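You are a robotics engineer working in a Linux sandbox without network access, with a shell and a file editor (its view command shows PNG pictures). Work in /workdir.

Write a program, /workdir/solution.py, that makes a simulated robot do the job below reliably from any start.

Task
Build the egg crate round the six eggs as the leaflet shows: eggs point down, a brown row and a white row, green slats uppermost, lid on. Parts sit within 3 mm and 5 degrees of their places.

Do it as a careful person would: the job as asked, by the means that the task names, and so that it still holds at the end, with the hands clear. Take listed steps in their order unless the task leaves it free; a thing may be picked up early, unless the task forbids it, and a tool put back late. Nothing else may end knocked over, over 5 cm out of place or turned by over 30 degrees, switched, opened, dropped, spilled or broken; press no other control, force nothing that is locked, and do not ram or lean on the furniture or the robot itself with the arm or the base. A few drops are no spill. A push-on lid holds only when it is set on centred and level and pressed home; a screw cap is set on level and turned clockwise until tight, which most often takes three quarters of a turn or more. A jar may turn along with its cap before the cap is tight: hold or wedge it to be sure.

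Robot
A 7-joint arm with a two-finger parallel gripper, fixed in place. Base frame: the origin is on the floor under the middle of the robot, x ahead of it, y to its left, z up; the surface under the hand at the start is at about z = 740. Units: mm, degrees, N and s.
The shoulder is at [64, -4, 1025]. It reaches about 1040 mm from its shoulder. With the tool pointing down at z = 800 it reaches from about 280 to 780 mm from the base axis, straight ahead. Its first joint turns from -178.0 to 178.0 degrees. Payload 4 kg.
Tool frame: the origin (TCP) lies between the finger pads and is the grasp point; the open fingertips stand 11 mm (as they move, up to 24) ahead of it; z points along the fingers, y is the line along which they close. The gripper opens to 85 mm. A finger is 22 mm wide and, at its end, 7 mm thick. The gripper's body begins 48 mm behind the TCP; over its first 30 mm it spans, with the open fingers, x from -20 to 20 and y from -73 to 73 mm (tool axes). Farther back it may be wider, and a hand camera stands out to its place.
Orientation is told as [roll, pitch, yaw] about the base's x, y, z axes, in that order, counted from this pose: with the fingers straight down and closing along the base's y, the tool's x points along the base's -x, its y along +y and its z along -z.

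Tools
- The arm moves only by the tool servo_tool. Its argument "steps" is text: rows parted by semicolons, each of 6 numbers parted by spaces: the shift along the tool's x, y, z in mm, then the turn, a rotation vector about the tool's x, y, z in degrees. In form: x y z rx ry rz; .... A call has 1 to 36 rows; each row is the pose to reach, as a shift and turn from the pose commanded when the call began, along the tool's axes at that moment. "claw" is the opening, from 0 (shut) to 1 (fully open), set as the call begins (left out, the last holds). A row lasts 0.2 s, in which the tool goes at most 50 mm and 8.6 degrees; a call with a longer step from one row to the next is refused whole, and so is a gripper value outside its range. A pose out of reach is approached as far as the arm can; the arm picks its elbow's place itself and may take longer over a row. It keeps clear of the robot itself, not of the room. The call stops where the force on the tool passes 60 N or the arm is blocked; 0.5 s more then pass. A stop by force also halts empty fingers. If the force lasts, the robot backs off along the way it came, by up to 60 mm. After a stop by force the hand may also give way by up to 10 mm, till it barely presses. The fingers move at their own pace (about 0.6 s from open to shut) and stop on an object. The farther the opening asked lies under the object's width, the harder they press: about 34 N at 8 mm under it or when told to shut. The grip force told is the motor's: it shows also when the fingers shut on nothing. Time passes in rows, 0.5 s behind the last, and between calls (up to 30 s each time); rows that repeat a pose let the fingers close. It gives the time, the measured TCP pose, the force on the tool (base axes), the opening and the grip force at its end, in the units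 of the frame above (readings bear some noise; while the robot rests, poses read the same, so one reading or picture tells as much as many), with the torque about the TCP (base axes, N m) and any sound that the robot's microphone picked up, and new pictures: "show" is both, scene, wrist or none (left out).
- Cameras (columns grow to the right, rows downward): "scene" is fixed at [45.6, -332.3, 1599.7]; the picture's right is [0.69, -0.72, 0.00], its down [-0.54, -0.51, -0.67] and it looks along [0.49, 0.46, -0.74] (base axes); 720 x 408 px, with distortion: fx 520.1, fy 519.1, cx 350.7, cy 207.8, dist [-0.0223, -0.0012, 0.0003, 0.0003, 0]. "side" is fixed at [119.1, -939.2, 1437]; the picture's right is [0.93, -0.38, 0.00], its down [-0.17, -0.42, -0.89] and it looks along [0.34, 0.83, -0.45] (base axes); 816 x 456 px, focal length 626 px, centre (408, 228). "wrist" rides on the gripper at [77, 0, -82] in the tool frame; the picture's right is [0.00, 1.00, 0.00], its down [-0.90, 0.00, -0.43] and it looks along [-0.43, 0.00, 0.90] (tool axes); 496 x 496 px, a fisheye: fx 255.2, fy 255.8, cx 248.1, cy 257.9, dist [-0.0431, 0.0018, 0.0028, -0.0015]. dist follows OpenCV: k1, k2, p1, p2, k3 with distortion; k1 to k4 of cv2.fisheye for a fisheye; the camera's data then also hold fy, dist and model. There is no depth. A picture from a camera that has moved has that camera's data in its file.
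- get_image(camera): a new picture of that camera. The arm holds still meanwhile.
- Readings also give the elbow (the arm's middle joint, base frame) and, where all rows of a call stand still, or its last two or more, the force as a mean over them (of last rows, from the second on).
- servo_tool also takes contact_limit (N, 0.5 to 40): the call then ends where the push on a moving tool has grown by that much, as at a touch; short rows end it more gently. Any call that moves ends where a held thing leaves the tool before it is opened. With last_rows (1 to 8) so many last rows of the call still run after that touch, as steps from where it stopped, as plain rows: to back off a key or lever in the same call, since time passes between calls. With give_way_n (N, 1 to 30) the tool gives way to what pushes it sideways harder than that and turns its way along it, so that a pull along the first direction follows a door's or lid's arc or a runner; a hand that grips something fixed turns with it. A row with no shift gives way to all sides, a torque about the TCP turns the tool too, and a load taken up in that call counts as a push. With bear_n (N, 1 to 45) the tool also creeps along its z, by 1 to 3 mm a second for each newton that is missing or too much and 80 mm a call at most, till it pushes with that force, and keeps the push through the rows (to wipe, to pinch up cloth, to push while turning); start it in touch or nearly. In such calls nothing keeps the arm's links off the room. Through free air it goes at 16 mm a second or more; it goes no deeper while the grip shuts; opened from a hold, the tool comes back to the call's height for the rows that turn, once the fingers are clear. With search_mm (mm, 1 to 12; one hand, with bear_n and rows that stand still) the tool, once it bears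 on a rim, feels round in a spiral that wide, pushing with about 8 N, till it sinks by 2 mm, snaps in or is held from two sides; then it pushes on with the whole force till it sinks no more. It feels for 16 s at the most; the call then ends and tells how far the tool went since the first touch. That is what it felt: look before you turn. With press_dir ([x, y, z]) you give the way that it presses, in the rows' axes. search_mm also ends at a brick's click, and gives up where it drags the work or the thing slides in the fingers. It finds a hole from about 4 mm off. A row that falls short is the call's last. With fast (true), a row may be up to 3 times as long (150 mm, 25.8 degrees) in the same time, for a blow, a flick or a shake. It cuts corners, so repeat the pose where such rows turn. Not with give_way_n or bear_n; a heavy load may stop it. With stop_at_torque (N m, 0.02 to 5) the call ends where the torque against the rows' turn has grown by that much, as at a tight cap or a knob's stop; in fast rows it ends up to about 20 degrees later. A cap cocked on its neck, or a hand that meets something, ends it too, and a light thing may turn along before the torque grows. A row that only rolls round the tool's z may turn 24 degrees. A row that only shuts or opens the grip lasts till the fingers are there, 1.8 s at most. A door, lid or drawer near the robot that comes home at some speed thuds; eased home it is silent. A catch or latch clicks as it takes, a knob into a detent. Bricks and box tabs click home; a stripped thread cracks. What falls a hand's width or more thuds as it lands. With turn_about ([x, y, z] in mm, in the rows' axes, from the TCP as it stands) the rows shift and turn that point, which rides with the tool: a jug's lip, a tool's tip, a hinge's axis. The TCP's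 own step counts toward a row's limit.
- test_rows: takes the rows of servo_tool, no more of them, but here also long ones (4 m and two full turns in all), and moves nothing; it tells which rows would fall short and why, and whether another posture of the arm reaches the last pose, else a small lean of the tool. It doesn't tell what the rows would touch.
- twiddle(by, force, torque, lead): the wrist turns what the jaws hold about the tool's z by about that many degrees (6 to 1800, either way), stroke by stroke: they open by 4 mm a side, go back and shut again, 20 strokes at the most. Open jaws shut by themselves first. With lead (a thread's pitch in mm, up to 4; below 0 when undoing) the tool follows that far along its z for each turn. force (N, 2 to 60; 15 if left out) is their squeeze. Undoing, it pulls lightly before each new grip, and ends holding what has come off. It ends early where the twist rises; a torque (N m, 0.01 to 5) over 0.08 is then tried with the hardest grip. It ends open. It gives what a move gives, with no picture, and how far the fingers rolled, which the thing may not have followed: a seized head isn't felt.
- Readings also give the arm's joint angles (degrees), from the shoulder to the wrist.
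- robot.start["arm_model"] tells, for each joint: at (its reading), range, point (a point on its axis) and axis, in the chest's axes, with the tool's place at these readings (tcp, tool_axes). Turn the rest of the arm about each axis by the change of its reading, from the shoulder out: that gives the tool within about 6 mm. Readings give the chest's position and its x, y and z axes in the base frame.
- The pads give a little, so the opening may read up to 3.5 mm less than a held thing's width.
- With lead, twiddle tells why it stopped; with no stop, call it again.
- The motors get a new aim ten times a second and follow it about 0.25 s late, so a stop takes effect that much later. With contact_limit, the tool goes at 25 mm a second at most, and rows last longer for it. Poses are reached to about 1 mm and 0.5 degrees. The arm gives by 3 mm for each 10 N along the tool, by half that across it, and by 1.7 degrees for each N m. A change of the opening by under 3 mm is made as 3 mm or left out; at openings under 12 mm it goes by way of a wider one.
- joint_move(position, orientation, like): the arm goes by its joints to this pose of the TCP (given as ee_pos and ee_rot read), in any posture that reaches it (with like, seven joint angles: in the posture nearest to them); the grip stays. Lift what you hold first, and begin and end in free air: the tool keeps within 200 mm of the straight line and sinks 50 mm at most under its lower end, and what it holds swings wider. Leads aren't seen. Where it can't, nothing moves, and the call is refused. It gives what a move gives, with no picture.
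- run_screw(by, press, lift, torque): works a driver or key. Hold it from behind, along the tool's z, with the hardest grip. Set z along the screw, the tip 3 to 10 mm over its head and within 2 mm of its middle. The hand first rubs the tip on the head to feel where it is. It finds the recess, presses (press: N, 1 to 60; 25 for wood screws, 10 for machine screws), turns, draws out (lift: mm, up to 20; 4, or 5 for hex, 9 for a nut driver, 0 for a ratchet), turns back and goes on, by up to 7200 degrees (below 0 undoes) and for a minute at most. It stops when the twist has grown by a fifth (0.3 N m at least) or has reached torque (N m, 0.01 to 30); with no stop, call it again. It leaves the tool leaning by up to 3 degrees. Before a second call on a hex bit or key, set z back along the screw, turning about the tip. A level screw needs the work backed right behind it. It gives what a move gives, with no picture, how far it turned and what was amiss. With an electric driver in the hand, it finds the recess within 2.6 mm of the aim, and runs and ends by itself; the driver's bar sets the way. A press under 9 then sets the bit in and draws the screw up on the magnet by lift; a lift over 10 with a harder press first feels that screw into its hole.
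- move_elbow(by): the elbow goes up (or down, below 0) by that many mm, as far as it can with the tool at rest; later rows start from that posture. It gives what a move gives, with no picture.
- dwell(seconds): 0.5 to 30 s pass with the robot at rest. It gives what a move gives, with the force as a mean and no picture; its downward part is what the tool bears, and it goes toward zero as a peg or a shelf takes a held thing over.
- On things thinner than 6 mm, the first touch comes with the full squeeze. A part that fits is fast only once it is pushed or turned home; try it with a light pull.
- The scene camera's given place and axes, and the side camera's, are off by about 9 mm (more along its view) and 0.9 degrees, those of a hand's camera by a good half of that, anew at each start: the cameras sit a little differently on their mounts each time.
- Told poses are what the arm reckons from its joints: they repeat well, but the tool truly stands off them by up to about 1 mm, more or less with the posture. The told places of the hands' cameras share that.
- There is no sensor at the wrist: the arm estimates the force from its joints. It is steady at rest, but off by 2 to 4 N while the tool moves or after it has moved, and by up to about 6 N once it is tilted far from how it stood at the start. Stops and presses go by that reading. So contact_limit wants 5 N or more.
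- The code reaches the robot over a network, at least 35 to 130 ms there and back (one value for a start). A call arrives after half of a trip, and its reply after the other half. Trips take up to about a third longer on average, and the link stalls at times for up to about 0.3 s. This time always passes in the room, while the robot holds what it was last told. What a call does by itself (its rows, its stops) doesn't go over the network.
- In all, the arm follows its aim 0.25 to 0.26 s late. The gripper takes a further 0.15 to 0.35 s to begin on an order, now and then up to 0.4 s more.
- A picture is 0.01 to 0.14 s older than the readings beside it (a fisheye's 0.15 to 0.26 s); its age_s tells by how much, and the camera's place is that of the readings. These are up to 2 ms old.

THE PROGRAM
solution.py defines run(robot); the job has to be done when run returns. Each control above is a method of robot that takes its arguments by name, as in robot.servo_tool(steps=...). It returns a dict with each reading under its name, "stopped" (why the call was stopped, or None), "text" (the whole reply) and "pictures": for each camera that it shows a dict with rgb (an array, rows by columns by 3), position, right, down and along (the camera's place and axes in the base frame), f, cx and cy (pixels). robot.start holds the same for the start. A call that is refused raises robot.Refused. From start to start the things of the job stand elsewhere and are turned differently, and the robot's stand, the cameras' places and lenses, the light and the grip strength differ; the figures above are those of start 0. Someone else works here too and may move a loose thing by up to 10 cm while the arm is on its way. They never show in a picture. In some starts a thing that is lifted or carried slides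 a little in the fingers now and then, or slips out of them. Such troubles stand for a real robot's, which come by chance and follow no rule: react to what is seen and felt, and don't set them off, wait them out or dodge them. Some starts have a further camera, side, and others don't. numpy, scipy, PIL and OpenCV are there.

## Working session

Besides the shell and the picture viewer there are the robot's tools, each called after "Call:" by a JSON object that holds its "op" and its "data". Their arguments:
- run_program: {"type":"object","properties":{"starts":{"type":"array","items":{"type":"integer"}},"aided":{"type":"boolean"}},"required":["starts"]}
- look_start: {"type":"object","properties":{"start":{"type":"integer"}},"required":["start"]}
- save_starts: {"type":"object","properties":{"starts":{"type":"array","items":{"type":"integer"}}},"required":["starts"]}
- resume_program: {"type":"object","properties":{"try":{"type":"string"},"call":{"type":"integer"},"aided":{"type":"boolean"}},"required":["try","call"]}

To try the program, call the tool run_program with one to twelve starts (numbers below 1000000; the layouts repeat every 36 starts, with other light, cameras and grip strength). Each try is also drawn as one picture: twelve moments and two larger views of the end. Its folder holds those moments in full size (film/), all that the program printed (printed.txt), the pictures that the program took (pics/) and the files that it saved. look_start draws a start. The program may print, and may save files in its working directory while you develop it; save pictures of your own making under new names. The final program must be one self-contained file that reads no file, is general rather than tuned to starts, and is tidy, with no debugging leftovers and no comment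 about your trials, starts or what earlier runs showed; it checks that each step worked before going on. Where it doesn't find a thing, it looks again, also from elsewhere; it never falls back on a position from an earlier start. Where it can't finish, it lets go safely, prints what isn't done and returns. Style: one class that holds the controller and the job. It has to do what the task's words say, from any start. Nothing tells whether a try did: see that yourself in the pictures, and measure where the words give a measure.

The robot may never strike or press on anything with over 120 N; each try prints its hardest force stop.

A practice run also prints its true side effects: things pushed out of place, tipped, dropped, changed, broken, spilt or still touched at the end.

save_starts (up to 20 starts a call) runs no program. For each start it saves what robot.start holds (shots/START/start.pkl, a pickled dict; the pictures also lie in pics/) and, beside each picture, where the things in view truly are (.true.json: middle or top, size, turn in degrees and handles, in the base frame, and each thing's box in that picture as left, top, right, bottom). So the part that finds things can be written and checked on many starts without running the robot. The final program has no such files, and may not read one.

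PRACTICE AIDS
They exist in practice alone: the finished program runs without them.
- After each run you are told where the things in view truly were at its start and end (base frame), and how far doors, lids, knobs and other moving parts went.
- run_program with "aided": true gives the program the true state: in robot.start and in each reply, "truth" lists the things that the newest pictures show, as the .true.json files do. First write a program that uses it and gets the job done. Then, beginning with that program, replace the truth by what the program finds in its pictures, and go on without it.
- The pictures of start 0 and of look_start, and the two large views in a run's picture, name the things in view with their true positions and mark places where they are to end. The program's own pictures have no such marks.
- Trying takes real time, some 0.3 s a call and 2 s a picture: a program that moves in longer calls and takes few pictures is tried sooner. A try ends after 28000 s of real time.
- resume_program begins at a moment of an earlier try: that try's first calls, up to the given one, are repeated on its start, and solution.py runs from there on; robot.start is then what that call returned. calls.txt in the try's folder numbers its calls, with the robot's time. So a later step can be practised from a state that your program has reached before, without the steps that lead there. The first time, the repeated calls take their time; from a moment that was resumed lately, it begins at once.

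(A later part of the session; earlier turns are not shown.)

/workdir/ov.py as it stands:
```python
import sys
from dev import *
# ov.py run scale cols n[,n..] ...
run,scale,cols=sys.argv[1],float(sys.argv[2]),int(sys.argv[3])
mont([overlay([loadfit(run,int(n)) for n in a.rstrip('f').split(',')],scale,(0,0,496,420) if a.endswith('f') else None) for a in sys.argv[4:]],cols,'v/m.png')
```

```bash
cd /workdir; grep -v '^move\|aim-view' runs/008_start4/dbg.txt | sed 's/ se .*//' | cut -c1-170 | head -150
```

```text
  fit 1 view 4 frame [ 0.55  0.96 -4.75 -0.52 -0.59 -0.49] share 0.88/905
  fit 2 view 5 frame [-0.01 -1.43 -4.24 -0.41 -0.72  0.34] share 0.87/865
  fit 3 view 6 frame [-0.49 -0.74 -4.63  0.66 -0.62 -0.47] share 0.87/681
  fit 4 view 7 frame [ 1.54 -0.04 -4.16  0.6  -0.63  0.36] share 0.94/497
  fit 5 view 8 frame [-0.79  2.34 -4.19  0.72  0.39  0.09] share 0.84/844
  fit 6 view 9 frame [ 0.28  2.96 -3.4   0.77  0.3   0.09] share 0.79/867
calib [-0.32  1.78 -4.16  0.56 -0.67 -0.01  2.16 -4.31 -0.6  -0.42] rms [0.14 0.17 0.15 0.14 0.15 0.14]
long rack [485.  475.  739.4] -94.08 0.4
short rack [562.5  27.5 739.4] -88.23 0.36
===== long divider
  fit 7 view 10 long divider [-1.92  0.53 -0.   -0.   -0.   -0.34] share 0.76/96
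gripped 4.0 32.8 [ 0.39  0.37  0.04  0.16 -0.03 -0.13]
  fit 8 view 11 frame [ 0.13  0.09  0.19 -0.01 -0.    0.01] share 0.87/503
  fit 9 view 11 long divider [ 0.34 -0.47 -0.12 -0.04 -0.04  0.22] share 0.24/60
  fit 10 view 12 frame [-0.07  0.04 -0.17  0.01  0.01  0.02] share 0.80/507
  fit 11 view 12 long divider [-1.29  0.   -0.04 -0.    0.01  0.01] share 0.21/56
offset [-1.51  0.22 -0.01  0.28  0.33 -0.07]
try 0 err [-0.36  1.31  2.76  0.1   0.1  -0.15] F [0.1, 2.1, 2.4] [0.0, -0.11, 0.29]
  fit 12 view 13 frame [ 0.26 -0.25  0.03  0.01  0.    0.  ] share 0.84/492
  fit 13 view 13 long divider [-0.16  0.07 -0.    0.01 -0.    0.01] share 0.21/54
offset [ 0.48  0.24  0.05 -0.03  0.01 -0.07]
try 1 err [ 0.69  0.96  2.55  0.   -0.01 -0.12] F [0.1, 1.5, 2.3] [-0.07, -0.01, 0.03]
  fit 14 view 14 frame [-0.18  0.14 -0.03  0.01 -0.01 -0.05] share 0.86/492
  fit 15 view 14 long divider [-0.1   0.07  0.01  0.01  0.    0.  ] share 0.21/54
offset [ 0.42  0.19  0.6  -0.05  0.03 -0.07]
try 2 err [ 0.37  0.32  2.4  -0.01  0.1  -0.08] F [-1.6, 1.3, 1.8] [0.03, -0.08, -0.12]
  fit 16 view 15 frame [-0.05  0.01 -0.   -0.   -0.02  0.06] share 0.83/492
  fit 17 view 15 long divider [-0.82  0.06 -0.02  0.    0.01  0.  ] share 0.22/54
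offset [-1.51  0.12 -0.83 -0.09  0.02 -0.09]
try 3 err [ 0.03 -0.31  1.85 -0.01 -0.17 -0.04] F [-1.8, 1.2, 1.5] [0.27, -0.13, -0.07]
  fit 18 view 16 frame [ 0.92 -0.29 -0.17 -0.    0.   -0.05] share 0.83/510
  fit 19 view 16 long divider [-0.07  0.07 -0.    0.   -0.    0.01] share 0.22/54
offset [ 0.49  0.4   0.23  0.01 -0.22  0.01]
try 4 err [ 0.36 -0.31  0.53 -0.   -0.18  0.01] F [-1.9, 0.5, -0.4] [0.26, -0.45, -0.13]
down [ 0.83 -0.36  0.82 -0.1  -0.28 -0.06] F [-1.1, 0.3, 1.8]
  fit 20 view 17 frame [ 0.78  0.26  0.21 -0.    0.01 -0.07] share 0.78/539
  fit 21 view 17 long divider [-0.03  0.47 -1.13 -0.22  0.22 -0.13] share 0.64/95
===== short divider
  fit 22 view 18 short divider [ 0.6  -0.54 -0.    0.   -0.   -0.26] share 0.94/72
gripped 4.0 33.2 [-0.29  0.41 -0.89 -0.02 -0.16 -0.13]
  fit 23 view 19 frame [ 0.2  -0.29  0.06  0.02  0.01  0.01] share 0.84/674
  fit 24 view 19 short divider [ 0.07 -0.04 -0.01 -0.   -0.    0.01] share 0.07/48
  fit 25 view 20 frame [ 0.31 -0.04  0.11  0.01  0.    0.01] share 0.82/662
  fit 26 view 20 short divider [ 0.   -0.03  0.02 -0.    0.   -0.02] share 0.30/48
offset [-0.08 -0.1  -0.51 -0.2  -0.02 -0.19]
try 0 err [-0.66 -0.17  4.5  -0.29  0.37 -0.19] F [-2.5, 1.9, 4.4] [-0.23, -0.34, -0.29]
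  fit 27 view 21 frame [-0.25 -0.15 -0.12 -0.01  0.01  0.01] share 0.81/667
  fit 28 view 21 short divider [ 0.    0.    0.03  0.    0.   -0.03] share 0.34/48
offset [-0.24  0.08  0.33 -0.19 -0.   -0.21]
try 1 err [-0.57  0.31  4.63  0.01  0.19  0.  ] F [-3.6, -0.2, 3.9] [0.04, -0.51, -0.01]
  fit 29 view 22 frame [ 0.19 -0.02  0.02 -0.   -0.01 -0.01] share 0.83/671
  fit 30 view 22 short divider [ 0.   -0.02  0.03 -0.    0.   -0.02] share 0.29/48
offset [ 0.23 -0.14 -0.15  0.03 -0.11  0.13]
try 2 err [-0.28 -0.1   4.61  0.01  0.19  0.02] F [-4.3, 2.8, 6.0] [-0.18, -0.47, -0.13]
  fit 31 view 23 frame [-0.01  0.2  -0.15 -0.01 -0.    0.01] share 0.82/670
  fit 32 view 23 short divider [-0.   -0.04  0.02 -0.    0.   -0.02] share 0.31/48
offset [ 0.53 -0.05 -0.21  0.03 -0.11  0.13]
try 3 err [-0.21 -0.42  4.9   0.    0.09  0.02] F [-3.2, 1.0, 5.5] [-0.14, -0.26, -0.04]
  fit 33 view 24 frame [ 0.02 -0.07  0.17  0.   -0.01 -0.03] share 0.82/668
  fit 34 view 24 short divider [ 0.   -0.05  0.02 -0.    0.   -0.01] share 0.30/48
offset [-0.21 -0.12 -0.33  0.05  0.16  0.1 ]
try 4 err [-0.37  0.11  4.53 -0.01  0.09 -0.04] F [-3.7, 1.1, 5.2] [-0.17, -0.31, -0.03]
  fit 35 view 25 frame [-0.08  0.05  0.19  0.   -0.01  0.02] share 0.84/675
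  fit 36 view 25 short divider [ 0.    0.01  0.03  0.    0.   -0.04] share 0.35/48
offset [ 0.25  0.24  0.51 -0.02 -0.17 -0.05]
try 5 err [-0.92 -0.01  3.95  0.09  0.09 -0.21] F [-3.0, 0.8, 5.9] [-0.17, -0.3, 0.0]
  fit 37 view 26 frame [-0.05 -0.11 -0.16 -0.01  0.   -0.  ] share 0.84/667
  fit 38 view 26 short divider [ 0.   -0.04  0.03 -0.    0.   -0.02] share 0.32/48
offset [-0.19  0.1  -0.33 -0.02  0.04  0.05]
try 6 err [-1.24  0.1   4.56 -0.01  0.4  -0.16] F [-3.3, 0.2, 5.1] [-0.13, -0.36, -0.24]
  fit 39 view 27 frame [ 0.14  0.1   0.18  0.01 -0.    0.01] share 0.82/675
  fit 40 view 27 short divider [ 0.   -0.04  0.02 -0.    0.   -0.01] share 0.29/48
offset [-0.12  0.05  0.7  -0.04  0.05  0.03]
try 7 err [-0.75 -0.07  4.08 -0.11  0.39 -0.04] F [-2.2, 0.8, 4.9] [-0.04, -0.25, 0.01]
STOPPED stopped in row 3: the force on the tool changed by as much as was asked; the commanded pose now lies on the row's line, as far along as the tool got [609.1, 268.6
down [-0.95 -0.38 11.18 -0.11  0.39 -0.04] F [-0.5, 2.1, -0.3]
  fit 41 view 28 frame [-0.17  0.06 -0.4   0.01  0.01  0.02] share 0.79/765
  fit 42 view 28 short divider [-0.    0.02 -0.01 -0.01 -0.02 -0.03] share 0.43/86
===== short divider
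  fit 43 view 29 short divider [ 4.21 -0.45 -0.01  0.    0.   -0.07] share 0.93/71
gripped 4.0 32.8 [-0.26 -0.74 -0.15  0.11 -0.02  0.02]
  fit 44 view 30 frame [-0.15  0.18  0.19 -0.02 -0.01 -0.15] share 0.78/676
  fit 45 view 30 short divider [-0.39 -0.42  0.01 -0.03  0.01  0.18] share 0.17/54
  fit 46 view 31 frame [ 0.12 -0.2   0.31  0.01  0.    0.05] share 0.83/628
  fit 47 view 31 short divider [ 0.    0.09  0.03  0.01  0.   -0.03] share 0.37/48
offset [ 0.26  0.57 -0.19 -0.22 -0.1  -0.12]
try 0 err [ 0.23 -0.02  0.02  0.19  0.1  -0.16] F [-1.5, 1.7, -2.3] [-0.04, -0.23, 0.05]
down [ 0.23  0.18 -0.48  0.19  0.1  -0.16] F [-2.2, 0.9, 0.1]
  fit 48 view 32 frame [-0.44  0.15 -0.47 -0.    0.01 -0.03] share 0.77/704
  fit 49 view 32 short divider [ 0.   -0.46 -0.26  0.22 -0.01  0.04] share 0.42/79
===== long plain slat
  fit 50 view 33 long plain slat [-2.24  0.23  0.02 -0.01  0.   -0.66] share 0.77/104
gripped 5.9 35.2 [-0.32 -0.07  0.66  0.14 -0.19 -0.04]
  fit 51 view 34 frame [-0.15 -0.03 -0.06 -0.    0.02 -0.02] share 0.88/605
  fit 52 view 34 long plain slat [-0.07 -0.18 -0.16 -0.02 -0.04 -0.12] share 0.70/82
  fit 53 view 35 frame [ 0.27  0.01 -0.11 -0.01  0.01 -0.02] share 0.87/570
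  fit 54 view 35 long plain slat [-0.06 -0.11 -0.15 -0.01 -0.03 -0.06] share 0.69/76
offset [ 0.01 -0.36  0.44 -0.06 -0.11 -0.01]
try 0 err [-0.34  0.23  0.58 -0.1  -0.05 -0.05] F [-0.9, -0.2, 0.0] [0.25, -0.17, 0.02]
STOPPED stopped in row 9: the force on the tool changed by as much as was asked; the commanded pose now lies on the row's line, as far along as the tool got [698.5, 205.3
down [ 0.06  0.2  45.16 -0.01  0.25  0.13] F [-1.7, -1.1, 1.2]
  fit 55 view 36 frame [-0.16  0.32  0.03  0.01  0.    0.23] share 0.85/635
  fit 56 view 36 long plain slat [ 0.03  0.56  0.37 -0.22  0.13 -0.06] share 0.27/167
===== long plain slat
  fit 57 view 37 long plain slat [-2.06 -0.01  0.03 -0.    0.   -0.24] share 0.84/104
gripped 5.9 35.1 [ 0.08  0.09  2.6  -0.12 -0.4   0.06]
  fit 58 view 38 frame [ 0.2   0.17  0.13 -0.01  0.01  0.11] share 0.80/514
  fit 59 view 38 long plain slat [ 0.04  0.03  0.02 -0.    0.01 -0.02] share 0.48/76
  fit 60 view 39 frame [ 0.12  0.19 -0.1   0.01 -0.01 -0.03] share 0.81/487
  fit 61 view 39 long plain slat [-0.03 -0.02 -0.01 -0.01 -0.   -0.02] share 0.51/76
offset [-0.6   0.08 -0.05  0.08  0.28  0.13]
try 0 err [ 0.    0.27  0.49 -0.01 -0.33  0.05] F [-0.3, -0.3, 0.0] [0.32, -0.04, 0.0]
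STOPPED stopped in row 3: the force on the tool changed by as much as was asked; the commanded pose now lies on the row's line, as far along as the tool got [579.1, 206.3
down [ 0.34 -0.01 57.55 -0.11 -0.23  0.08] F [-1.2, 0.3, -0.9]
  fit 62 view 40 frame [-0.17 -0.05  0.12  0.    0.01  0.04] share 0.74/584
  fit 63 view 40 long plain slat [-0.19 -0.43  0.03  0.2  -0.22  0.02] share 0.66/117
===== short plain slat
  fit 64 view 41 short plain slat [ 3.07 -0.93  0.    0.    0.   -0.07] share 0.78/54
gripped 5.9 35.4 [ 0.26 -0.07 -0.16 -0.11  0.1   0.06]
  fit 65 view 42 frame [-0.2  -0.35  0.38  0.01 -0.01  0.  ] share 0.75/528
  fit 66 view 42 short plain slat [ 1.04  0.15 -0.03  0.01 -0.01 -0.06] share 0.34/38
  fit 67 view 43 frame [ 0.2   0.25 -0.04  0.03 -0.01 -0.05] share 0.76/515
  fit 68 view 43 short plain slat [ 0.99  0.17 -0.    0.01 -0.01 -0.04] share 0.29/38
offset [-0.07  0.32  0.51  0.    0.19  0.05]
try 0 err [ 0.87 -0.36 -0.54  0.03 -0.45  0.05] F [-2.7, 0.4, 0.8] [0.09, -0.24, 0.07]
down [ 1.21  0.16  4.66  0.03 -0.45  0.05] F [-1.5, 2.3, 0.2]
  fit 69 view 44 frame [-0.45 -0.56 -0.22  0.03 -0.   -0.01] share 0.75/497
  fit 70 view 44 short plain slat [ 0.33 -0.16 -0.33  0.08  0.62 -0.02] share 0.88/58
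===== short plain slat
  fit 71 view 45 short plain slat [ 3.51 -0.91  0.    0.01  0.   -0.14] share 0.70/54
gripped 5.9 35.4 [ 0.49 -0.64  0.08  0.21  0.05  0.22]
  fit 72 view 46 frame [-0.35  0.58 -0.2   0.   -0.   -0.09] share 0.74/460
  fit 73 view 46 short plain slat [ 0.99  0.06  0.    0.   -0.01 -0.03] share 0.16/32
  fit 74 view 47 frame [ 0.15  0.03  0.29 -0.    0.   -0.01] share 0.73/508
  fit 75 view 47 short plain slat [ 0.98  0.07  0.04  0.   -0.   -0.04] share 0.23/32
offset [ 0.35 -0.08  0.27  0.05  0.32 -0.08]
try 0 err [-0.62  0.2  -0.81  0.02 -0.47 -0.13] F [-1.2, 1.6, -1.3] [0.01, -0.02, 0.1]
down [-0.25  0.22  4.4   0.02 -0.47 -0.13] F [-2.2, 1.0, -1.1]
  fit 76 view 48 frame [-0.06  0.81 -0.02 -0.01 -0.01  0.02] share 0.74/499
  fit 77 view 48 short plain slat [ 0.33 -0.08 -0.46  0.04  0.67  0.07] share 0.84/58
===== long green slat
  fit 78 view 49 long green slat [-2.22  0.13  0.02 -0.    0.   -0.5 ] share 0.74/103
gripped 5.9 35.9 [-0.23 -0.33 -0.12  0.3  -0.22 -0.18]
  fit 79 view 50 frame [-0.02 -0.28 -0.19  0.   -0.   -0.08] share 0.80/474
  fit 80 view 50 long green slat [-0.56  0.09 -0.16  0.02 -0.02 -0.08] share 0.96/77
  fit 81 view 51 frame [-0.13 -0.15 -0.25 -0.01 -0.    0.08] share 0.79/484
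  fit 82 view 51 long green slat [ 0.12  0.41 -0.03  0.04  0.01 -0.05] share 0.69/82
offset [ 1.56  1.42  5.25  0.5   0.2  -0.09]
try 0 err [ 0.42 -1.23 -6.7  -0.51 -0.9   0.16] F [0.5, -0.4, 1.1] [0.1, -0.3, -0.04]
STOPPED stopped in row 5: the force on the tool changed by as much as was asked; the commanded pose now lies on the row's line, as far along as the tool got [696.4, 208.7
```

View /workdir/runs/008_start4/film.png

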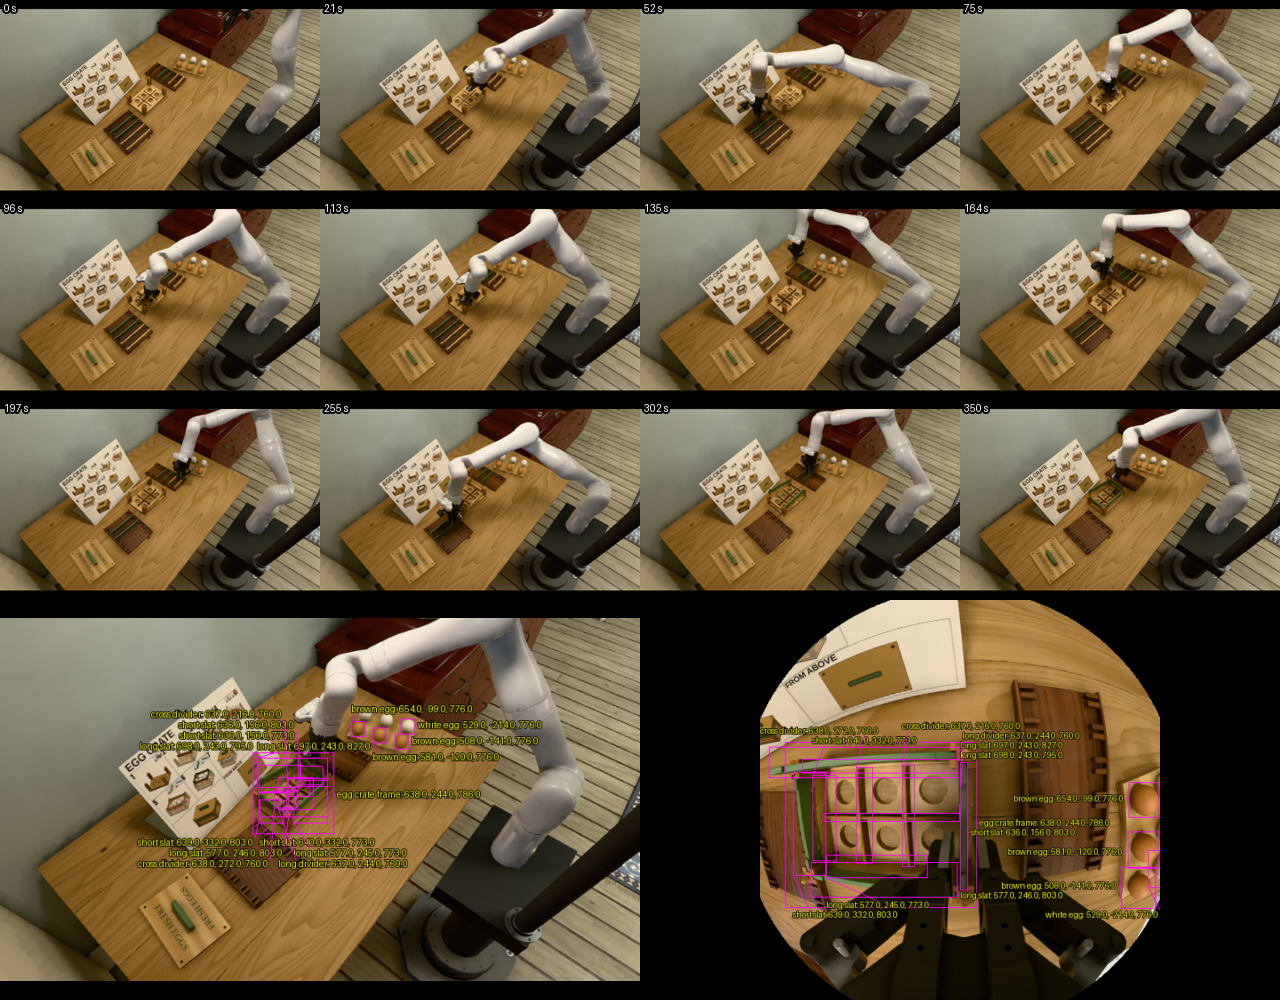

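```bash
cd /workdir; grep '^move\|aim-view' runs/008_start4/dbg.txt | cut -c1-130 | sed -n '1,60p'; python3 ov.py 008 2.6 3 8,9 12,13 27,28 53,54 74,75 81,82
```

```text
move [ 476. -100.  997.] -180 err [-0.33  0.   -0.55 -0.23 -0.1   0.09] st 418 t 9.1
move [476. 230. 997.] -180 err [ 0.37 -0.2   0.45 -0.23 -0.1   0.09] st 467 t 12.6
move [476. 560. 997.] -180 err [-0.15 -0.4  -0.16 -0.03  0.1   0.09] st 692 t 16.0
move [602.42 237.4  875.22] -180 err [ 0.07  0.3   0.5  -0.06 -0.1  -0.09] st 493 t 20.6
move [657.98 238.85 878.01] -180 err [ 0.02  0.05  0.21 -0.2   0.2  -0.1 ] st 664 t 23.8
move [629.22 196.93 871.94] -100 err [-0.19  0.22 -0.07 -0.05 -0.2   0.09] st 556 t 29.3
move [641.89 261.48 878.01] -90 err [-0.68  0.21  0.01  0.    0.    0.3 ] st 658 t 32.5
move [622.42 245.2  878.01] -15 err [-0.27  0.07 -0.19  0.1  -0.    0.  ] st 635 t 37.6
move [584.28 260.3  863.93] -15 err [ 0.16 -0.24  0.08 -0.17  0.2   0.09] st 527 t 40.4
move [660.12 456.32 827.5 ] -94 err [-0.34  0.21 -0.3   0.07  0.   -0.27] st 711 t 51.6
move [660.74 458.2  802.5 ] -94 err [ 0.16  0.75 -0.37  0.03  0.   -0.11] st 709 t 53.0
move [660.74 458.2  832.5 ] -94 err [-0.47  0.1  -0.54  0.03  0.   -0.11] st 713 t 58.3
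move [638.66 236.08 819.5 ] -91 err [-0.13  0.34  0.17  0.17 -0.1   0.1 ] st 606 t 61.9
aim-view [-0.11  0.37  0.12  0.17 -0.03  0.07]
move [639.23 236.28 802.81] -91 err [-0.35 -0.43  0.22 -0.12  0.26 -0.2 ] st 604 t 63.3
aim-view [-0.35 -0.46  0.23 -0.21  0.33 -0.19]
move [638.78 234.72 802.56] -90 err [ 0.37 -0.08  0.05  0.07  0.01  0.12] st 603 t 66.0
aim-view [ 0.42 -0.13  0.05 -0.   -0.01  0.08]
move [638.46 235.59 802.55] -90 err [-0.04  0.35 -0.58  0.07 -0.01  0.12] st 603 t 68.7
aim-view [-0.08  0.3  -0.6   0.    0.01  0.14]
move [638.59 235.84 802.51] -91 err [ 0.62  0.2   1.    0.08 -0.1   0.08] st 603 t 71.4
aim-view [ 0.59  0.19  0.99  0.06 -0.03  0.07]
move [638.61 235.21 802.53] -90 err [-0.47  0.09 -0.19  0.07 -0.27  0.14] st 603 t 73.9
aim-view [-0.5   0.13 -0.19  0.02 -0.24  0.03]
move [638.31 235.02 832.37] -91 err [ 0.03 -0.3  -0.95  0.09 -0.26  0.09] st 607 t 79.7
move [739.35   2.77 827.5 ] -88 err [ 0.27  0.55 -0.96  0.01 -0.2  -0.41] st 694 t 83.7
move [738.7    2.15 802.5 ] -88 err [ 0.07  0.6  -0.91 -0.15 -0.2  -0.18] st 689 t 85.0
move [738.7    2.15 832.5 ] -88 err [ 0.46  0.51 -0.81 -0.15 -0.2  -0.18] st 693 t 90.1
move [608.78 268.81 819.55] 179 err [ 0.06  0.11 -0.56 -0.09  0.2  -0.36] st 549 t 96.0
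aim-view [ 0.08  0.14 -0.56 -0.08  0.31 -0.38]
move [608.53 268.55 802.61] 179 err [-0.13  0.25  0.39  0.15 -0.13  0.22] st 546 t 97.4
aim-view [-0.12  0.24  0.41  0.15 -0.02  0.18]
move [608.4  268.24 802.7 ] 179 err [ 0.15 -0.16 -0.17  0.13 -0.13  0.26] st 545 t 99.9
aim-view [ 0.18 -0.18 -0.18  0.1   0.01  0.2 ]
move [608.26 268.51 802.57] 179 err [-0.17  0.11  0.03  0.01 -0.21 -0.1 ] st 545 t 102.7
aim-view [-0.19  0.13 -0.02 -0.04 -0.11 -0.07]
move [608.25 268.3  802.59] 179 err [-0.32  0.01  0.22  0.03 -0.21 -0.12] st 545 t 105.4
aim-view [-0.33 -0.    0.17 -0.   -0.11 -0.1 ]
move [608.45 268.3  802.45] 179 err [-0.02 -0.1   0.25 -0.1   0.09 -0.02] st 546 t 108.1
aim-view [-0.03 -0.11  0.23 -0.05  0.17 -0.05]
move [608.4  268.3  802.62] 179 err [ 0.11  0.1  -0.78 -0.   -0.31  0.04] st 546 t 110.6
aim-view [ 0.09  0.1  -0.82  0.04 -0.13  0.02]
move [608.44 268.43 802.8 ] 179 err [-0.07  0.13  0.5   0.01 -0.11 -0.01] st 546 t 113.3
aim-view [-0.06  0.1   0.52  0.02  0.    0.03]
move [608.34 268.44 802.65] 179 err [ 0.38  0.24 -0.78 -0.   -0.1   0.06] st 546 t 115.8
aim-view [ 0.41  0.2  -0.76  0.    0.02  0.02]
move [609.1 268.6 843.8] 179 err [ 0.33 -0.    0.3   0.    0.1  -0.  ] st 551 t 121.6
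move [778.02   3.97 827.31] -88 err [-0.4   0.23  0.44  0.13  0.03  0.04] st 711 t 127.7
move [779.41  -0.2  802.37] -88 err [-0.98 -0.14 -0.2   0.02  0.03  0.07] st 710 t 129.0
move [780.46  -0.17 832.41] -88 err [ 0.17 -0.35  0.03  0.15 -0.06 -0.03] st 714 t 134.6
move [607.93 212.48 819.45] 179 err [ 0.07  0.08  0.38 -0.21  0.08  0.06] st 522 t 140.6
aim-view [ 0.12  0.04  0.39 -0.18  0.15  0.1 ]
move [607.68 212.31 802.66] 179 err [ 0.06  0.31 -0.13  0.26 -0.19 -0.05] st 520 t 141.9
aim-view [ 0.05  0.35 -0.17  0.3  -0.07 -0.06]
move [607.85 212.62 832.94] 179 err [ 0.02 -0.37 -0.27 -0.21  0.1   0.13] st 525 t 147.7
move [482.57 440.89 825.54] -94 err [ 0.12 -0.29  0.7   0.07 -0.2   0.12] st 560 t 153.7
move [482.57 443.14 800.54] -95 err [ 0.33  0.08  1.38  0.11 -0.2  -0.03] st 557 t 154.9
move [482.57 443.14 830.54] -95 err [ 0.49  0.39  0.08  0.11 -0.2  -0.03] st 562 t 159.8
move [698.15 205.8  879.24] -91 err [ 0.29  0.15  0.85  0.09 -0.09  0.05] st 667 t 164.0
aim-view [ 0.28  0.17  0.86  0.05 -0.07  0.05]
```

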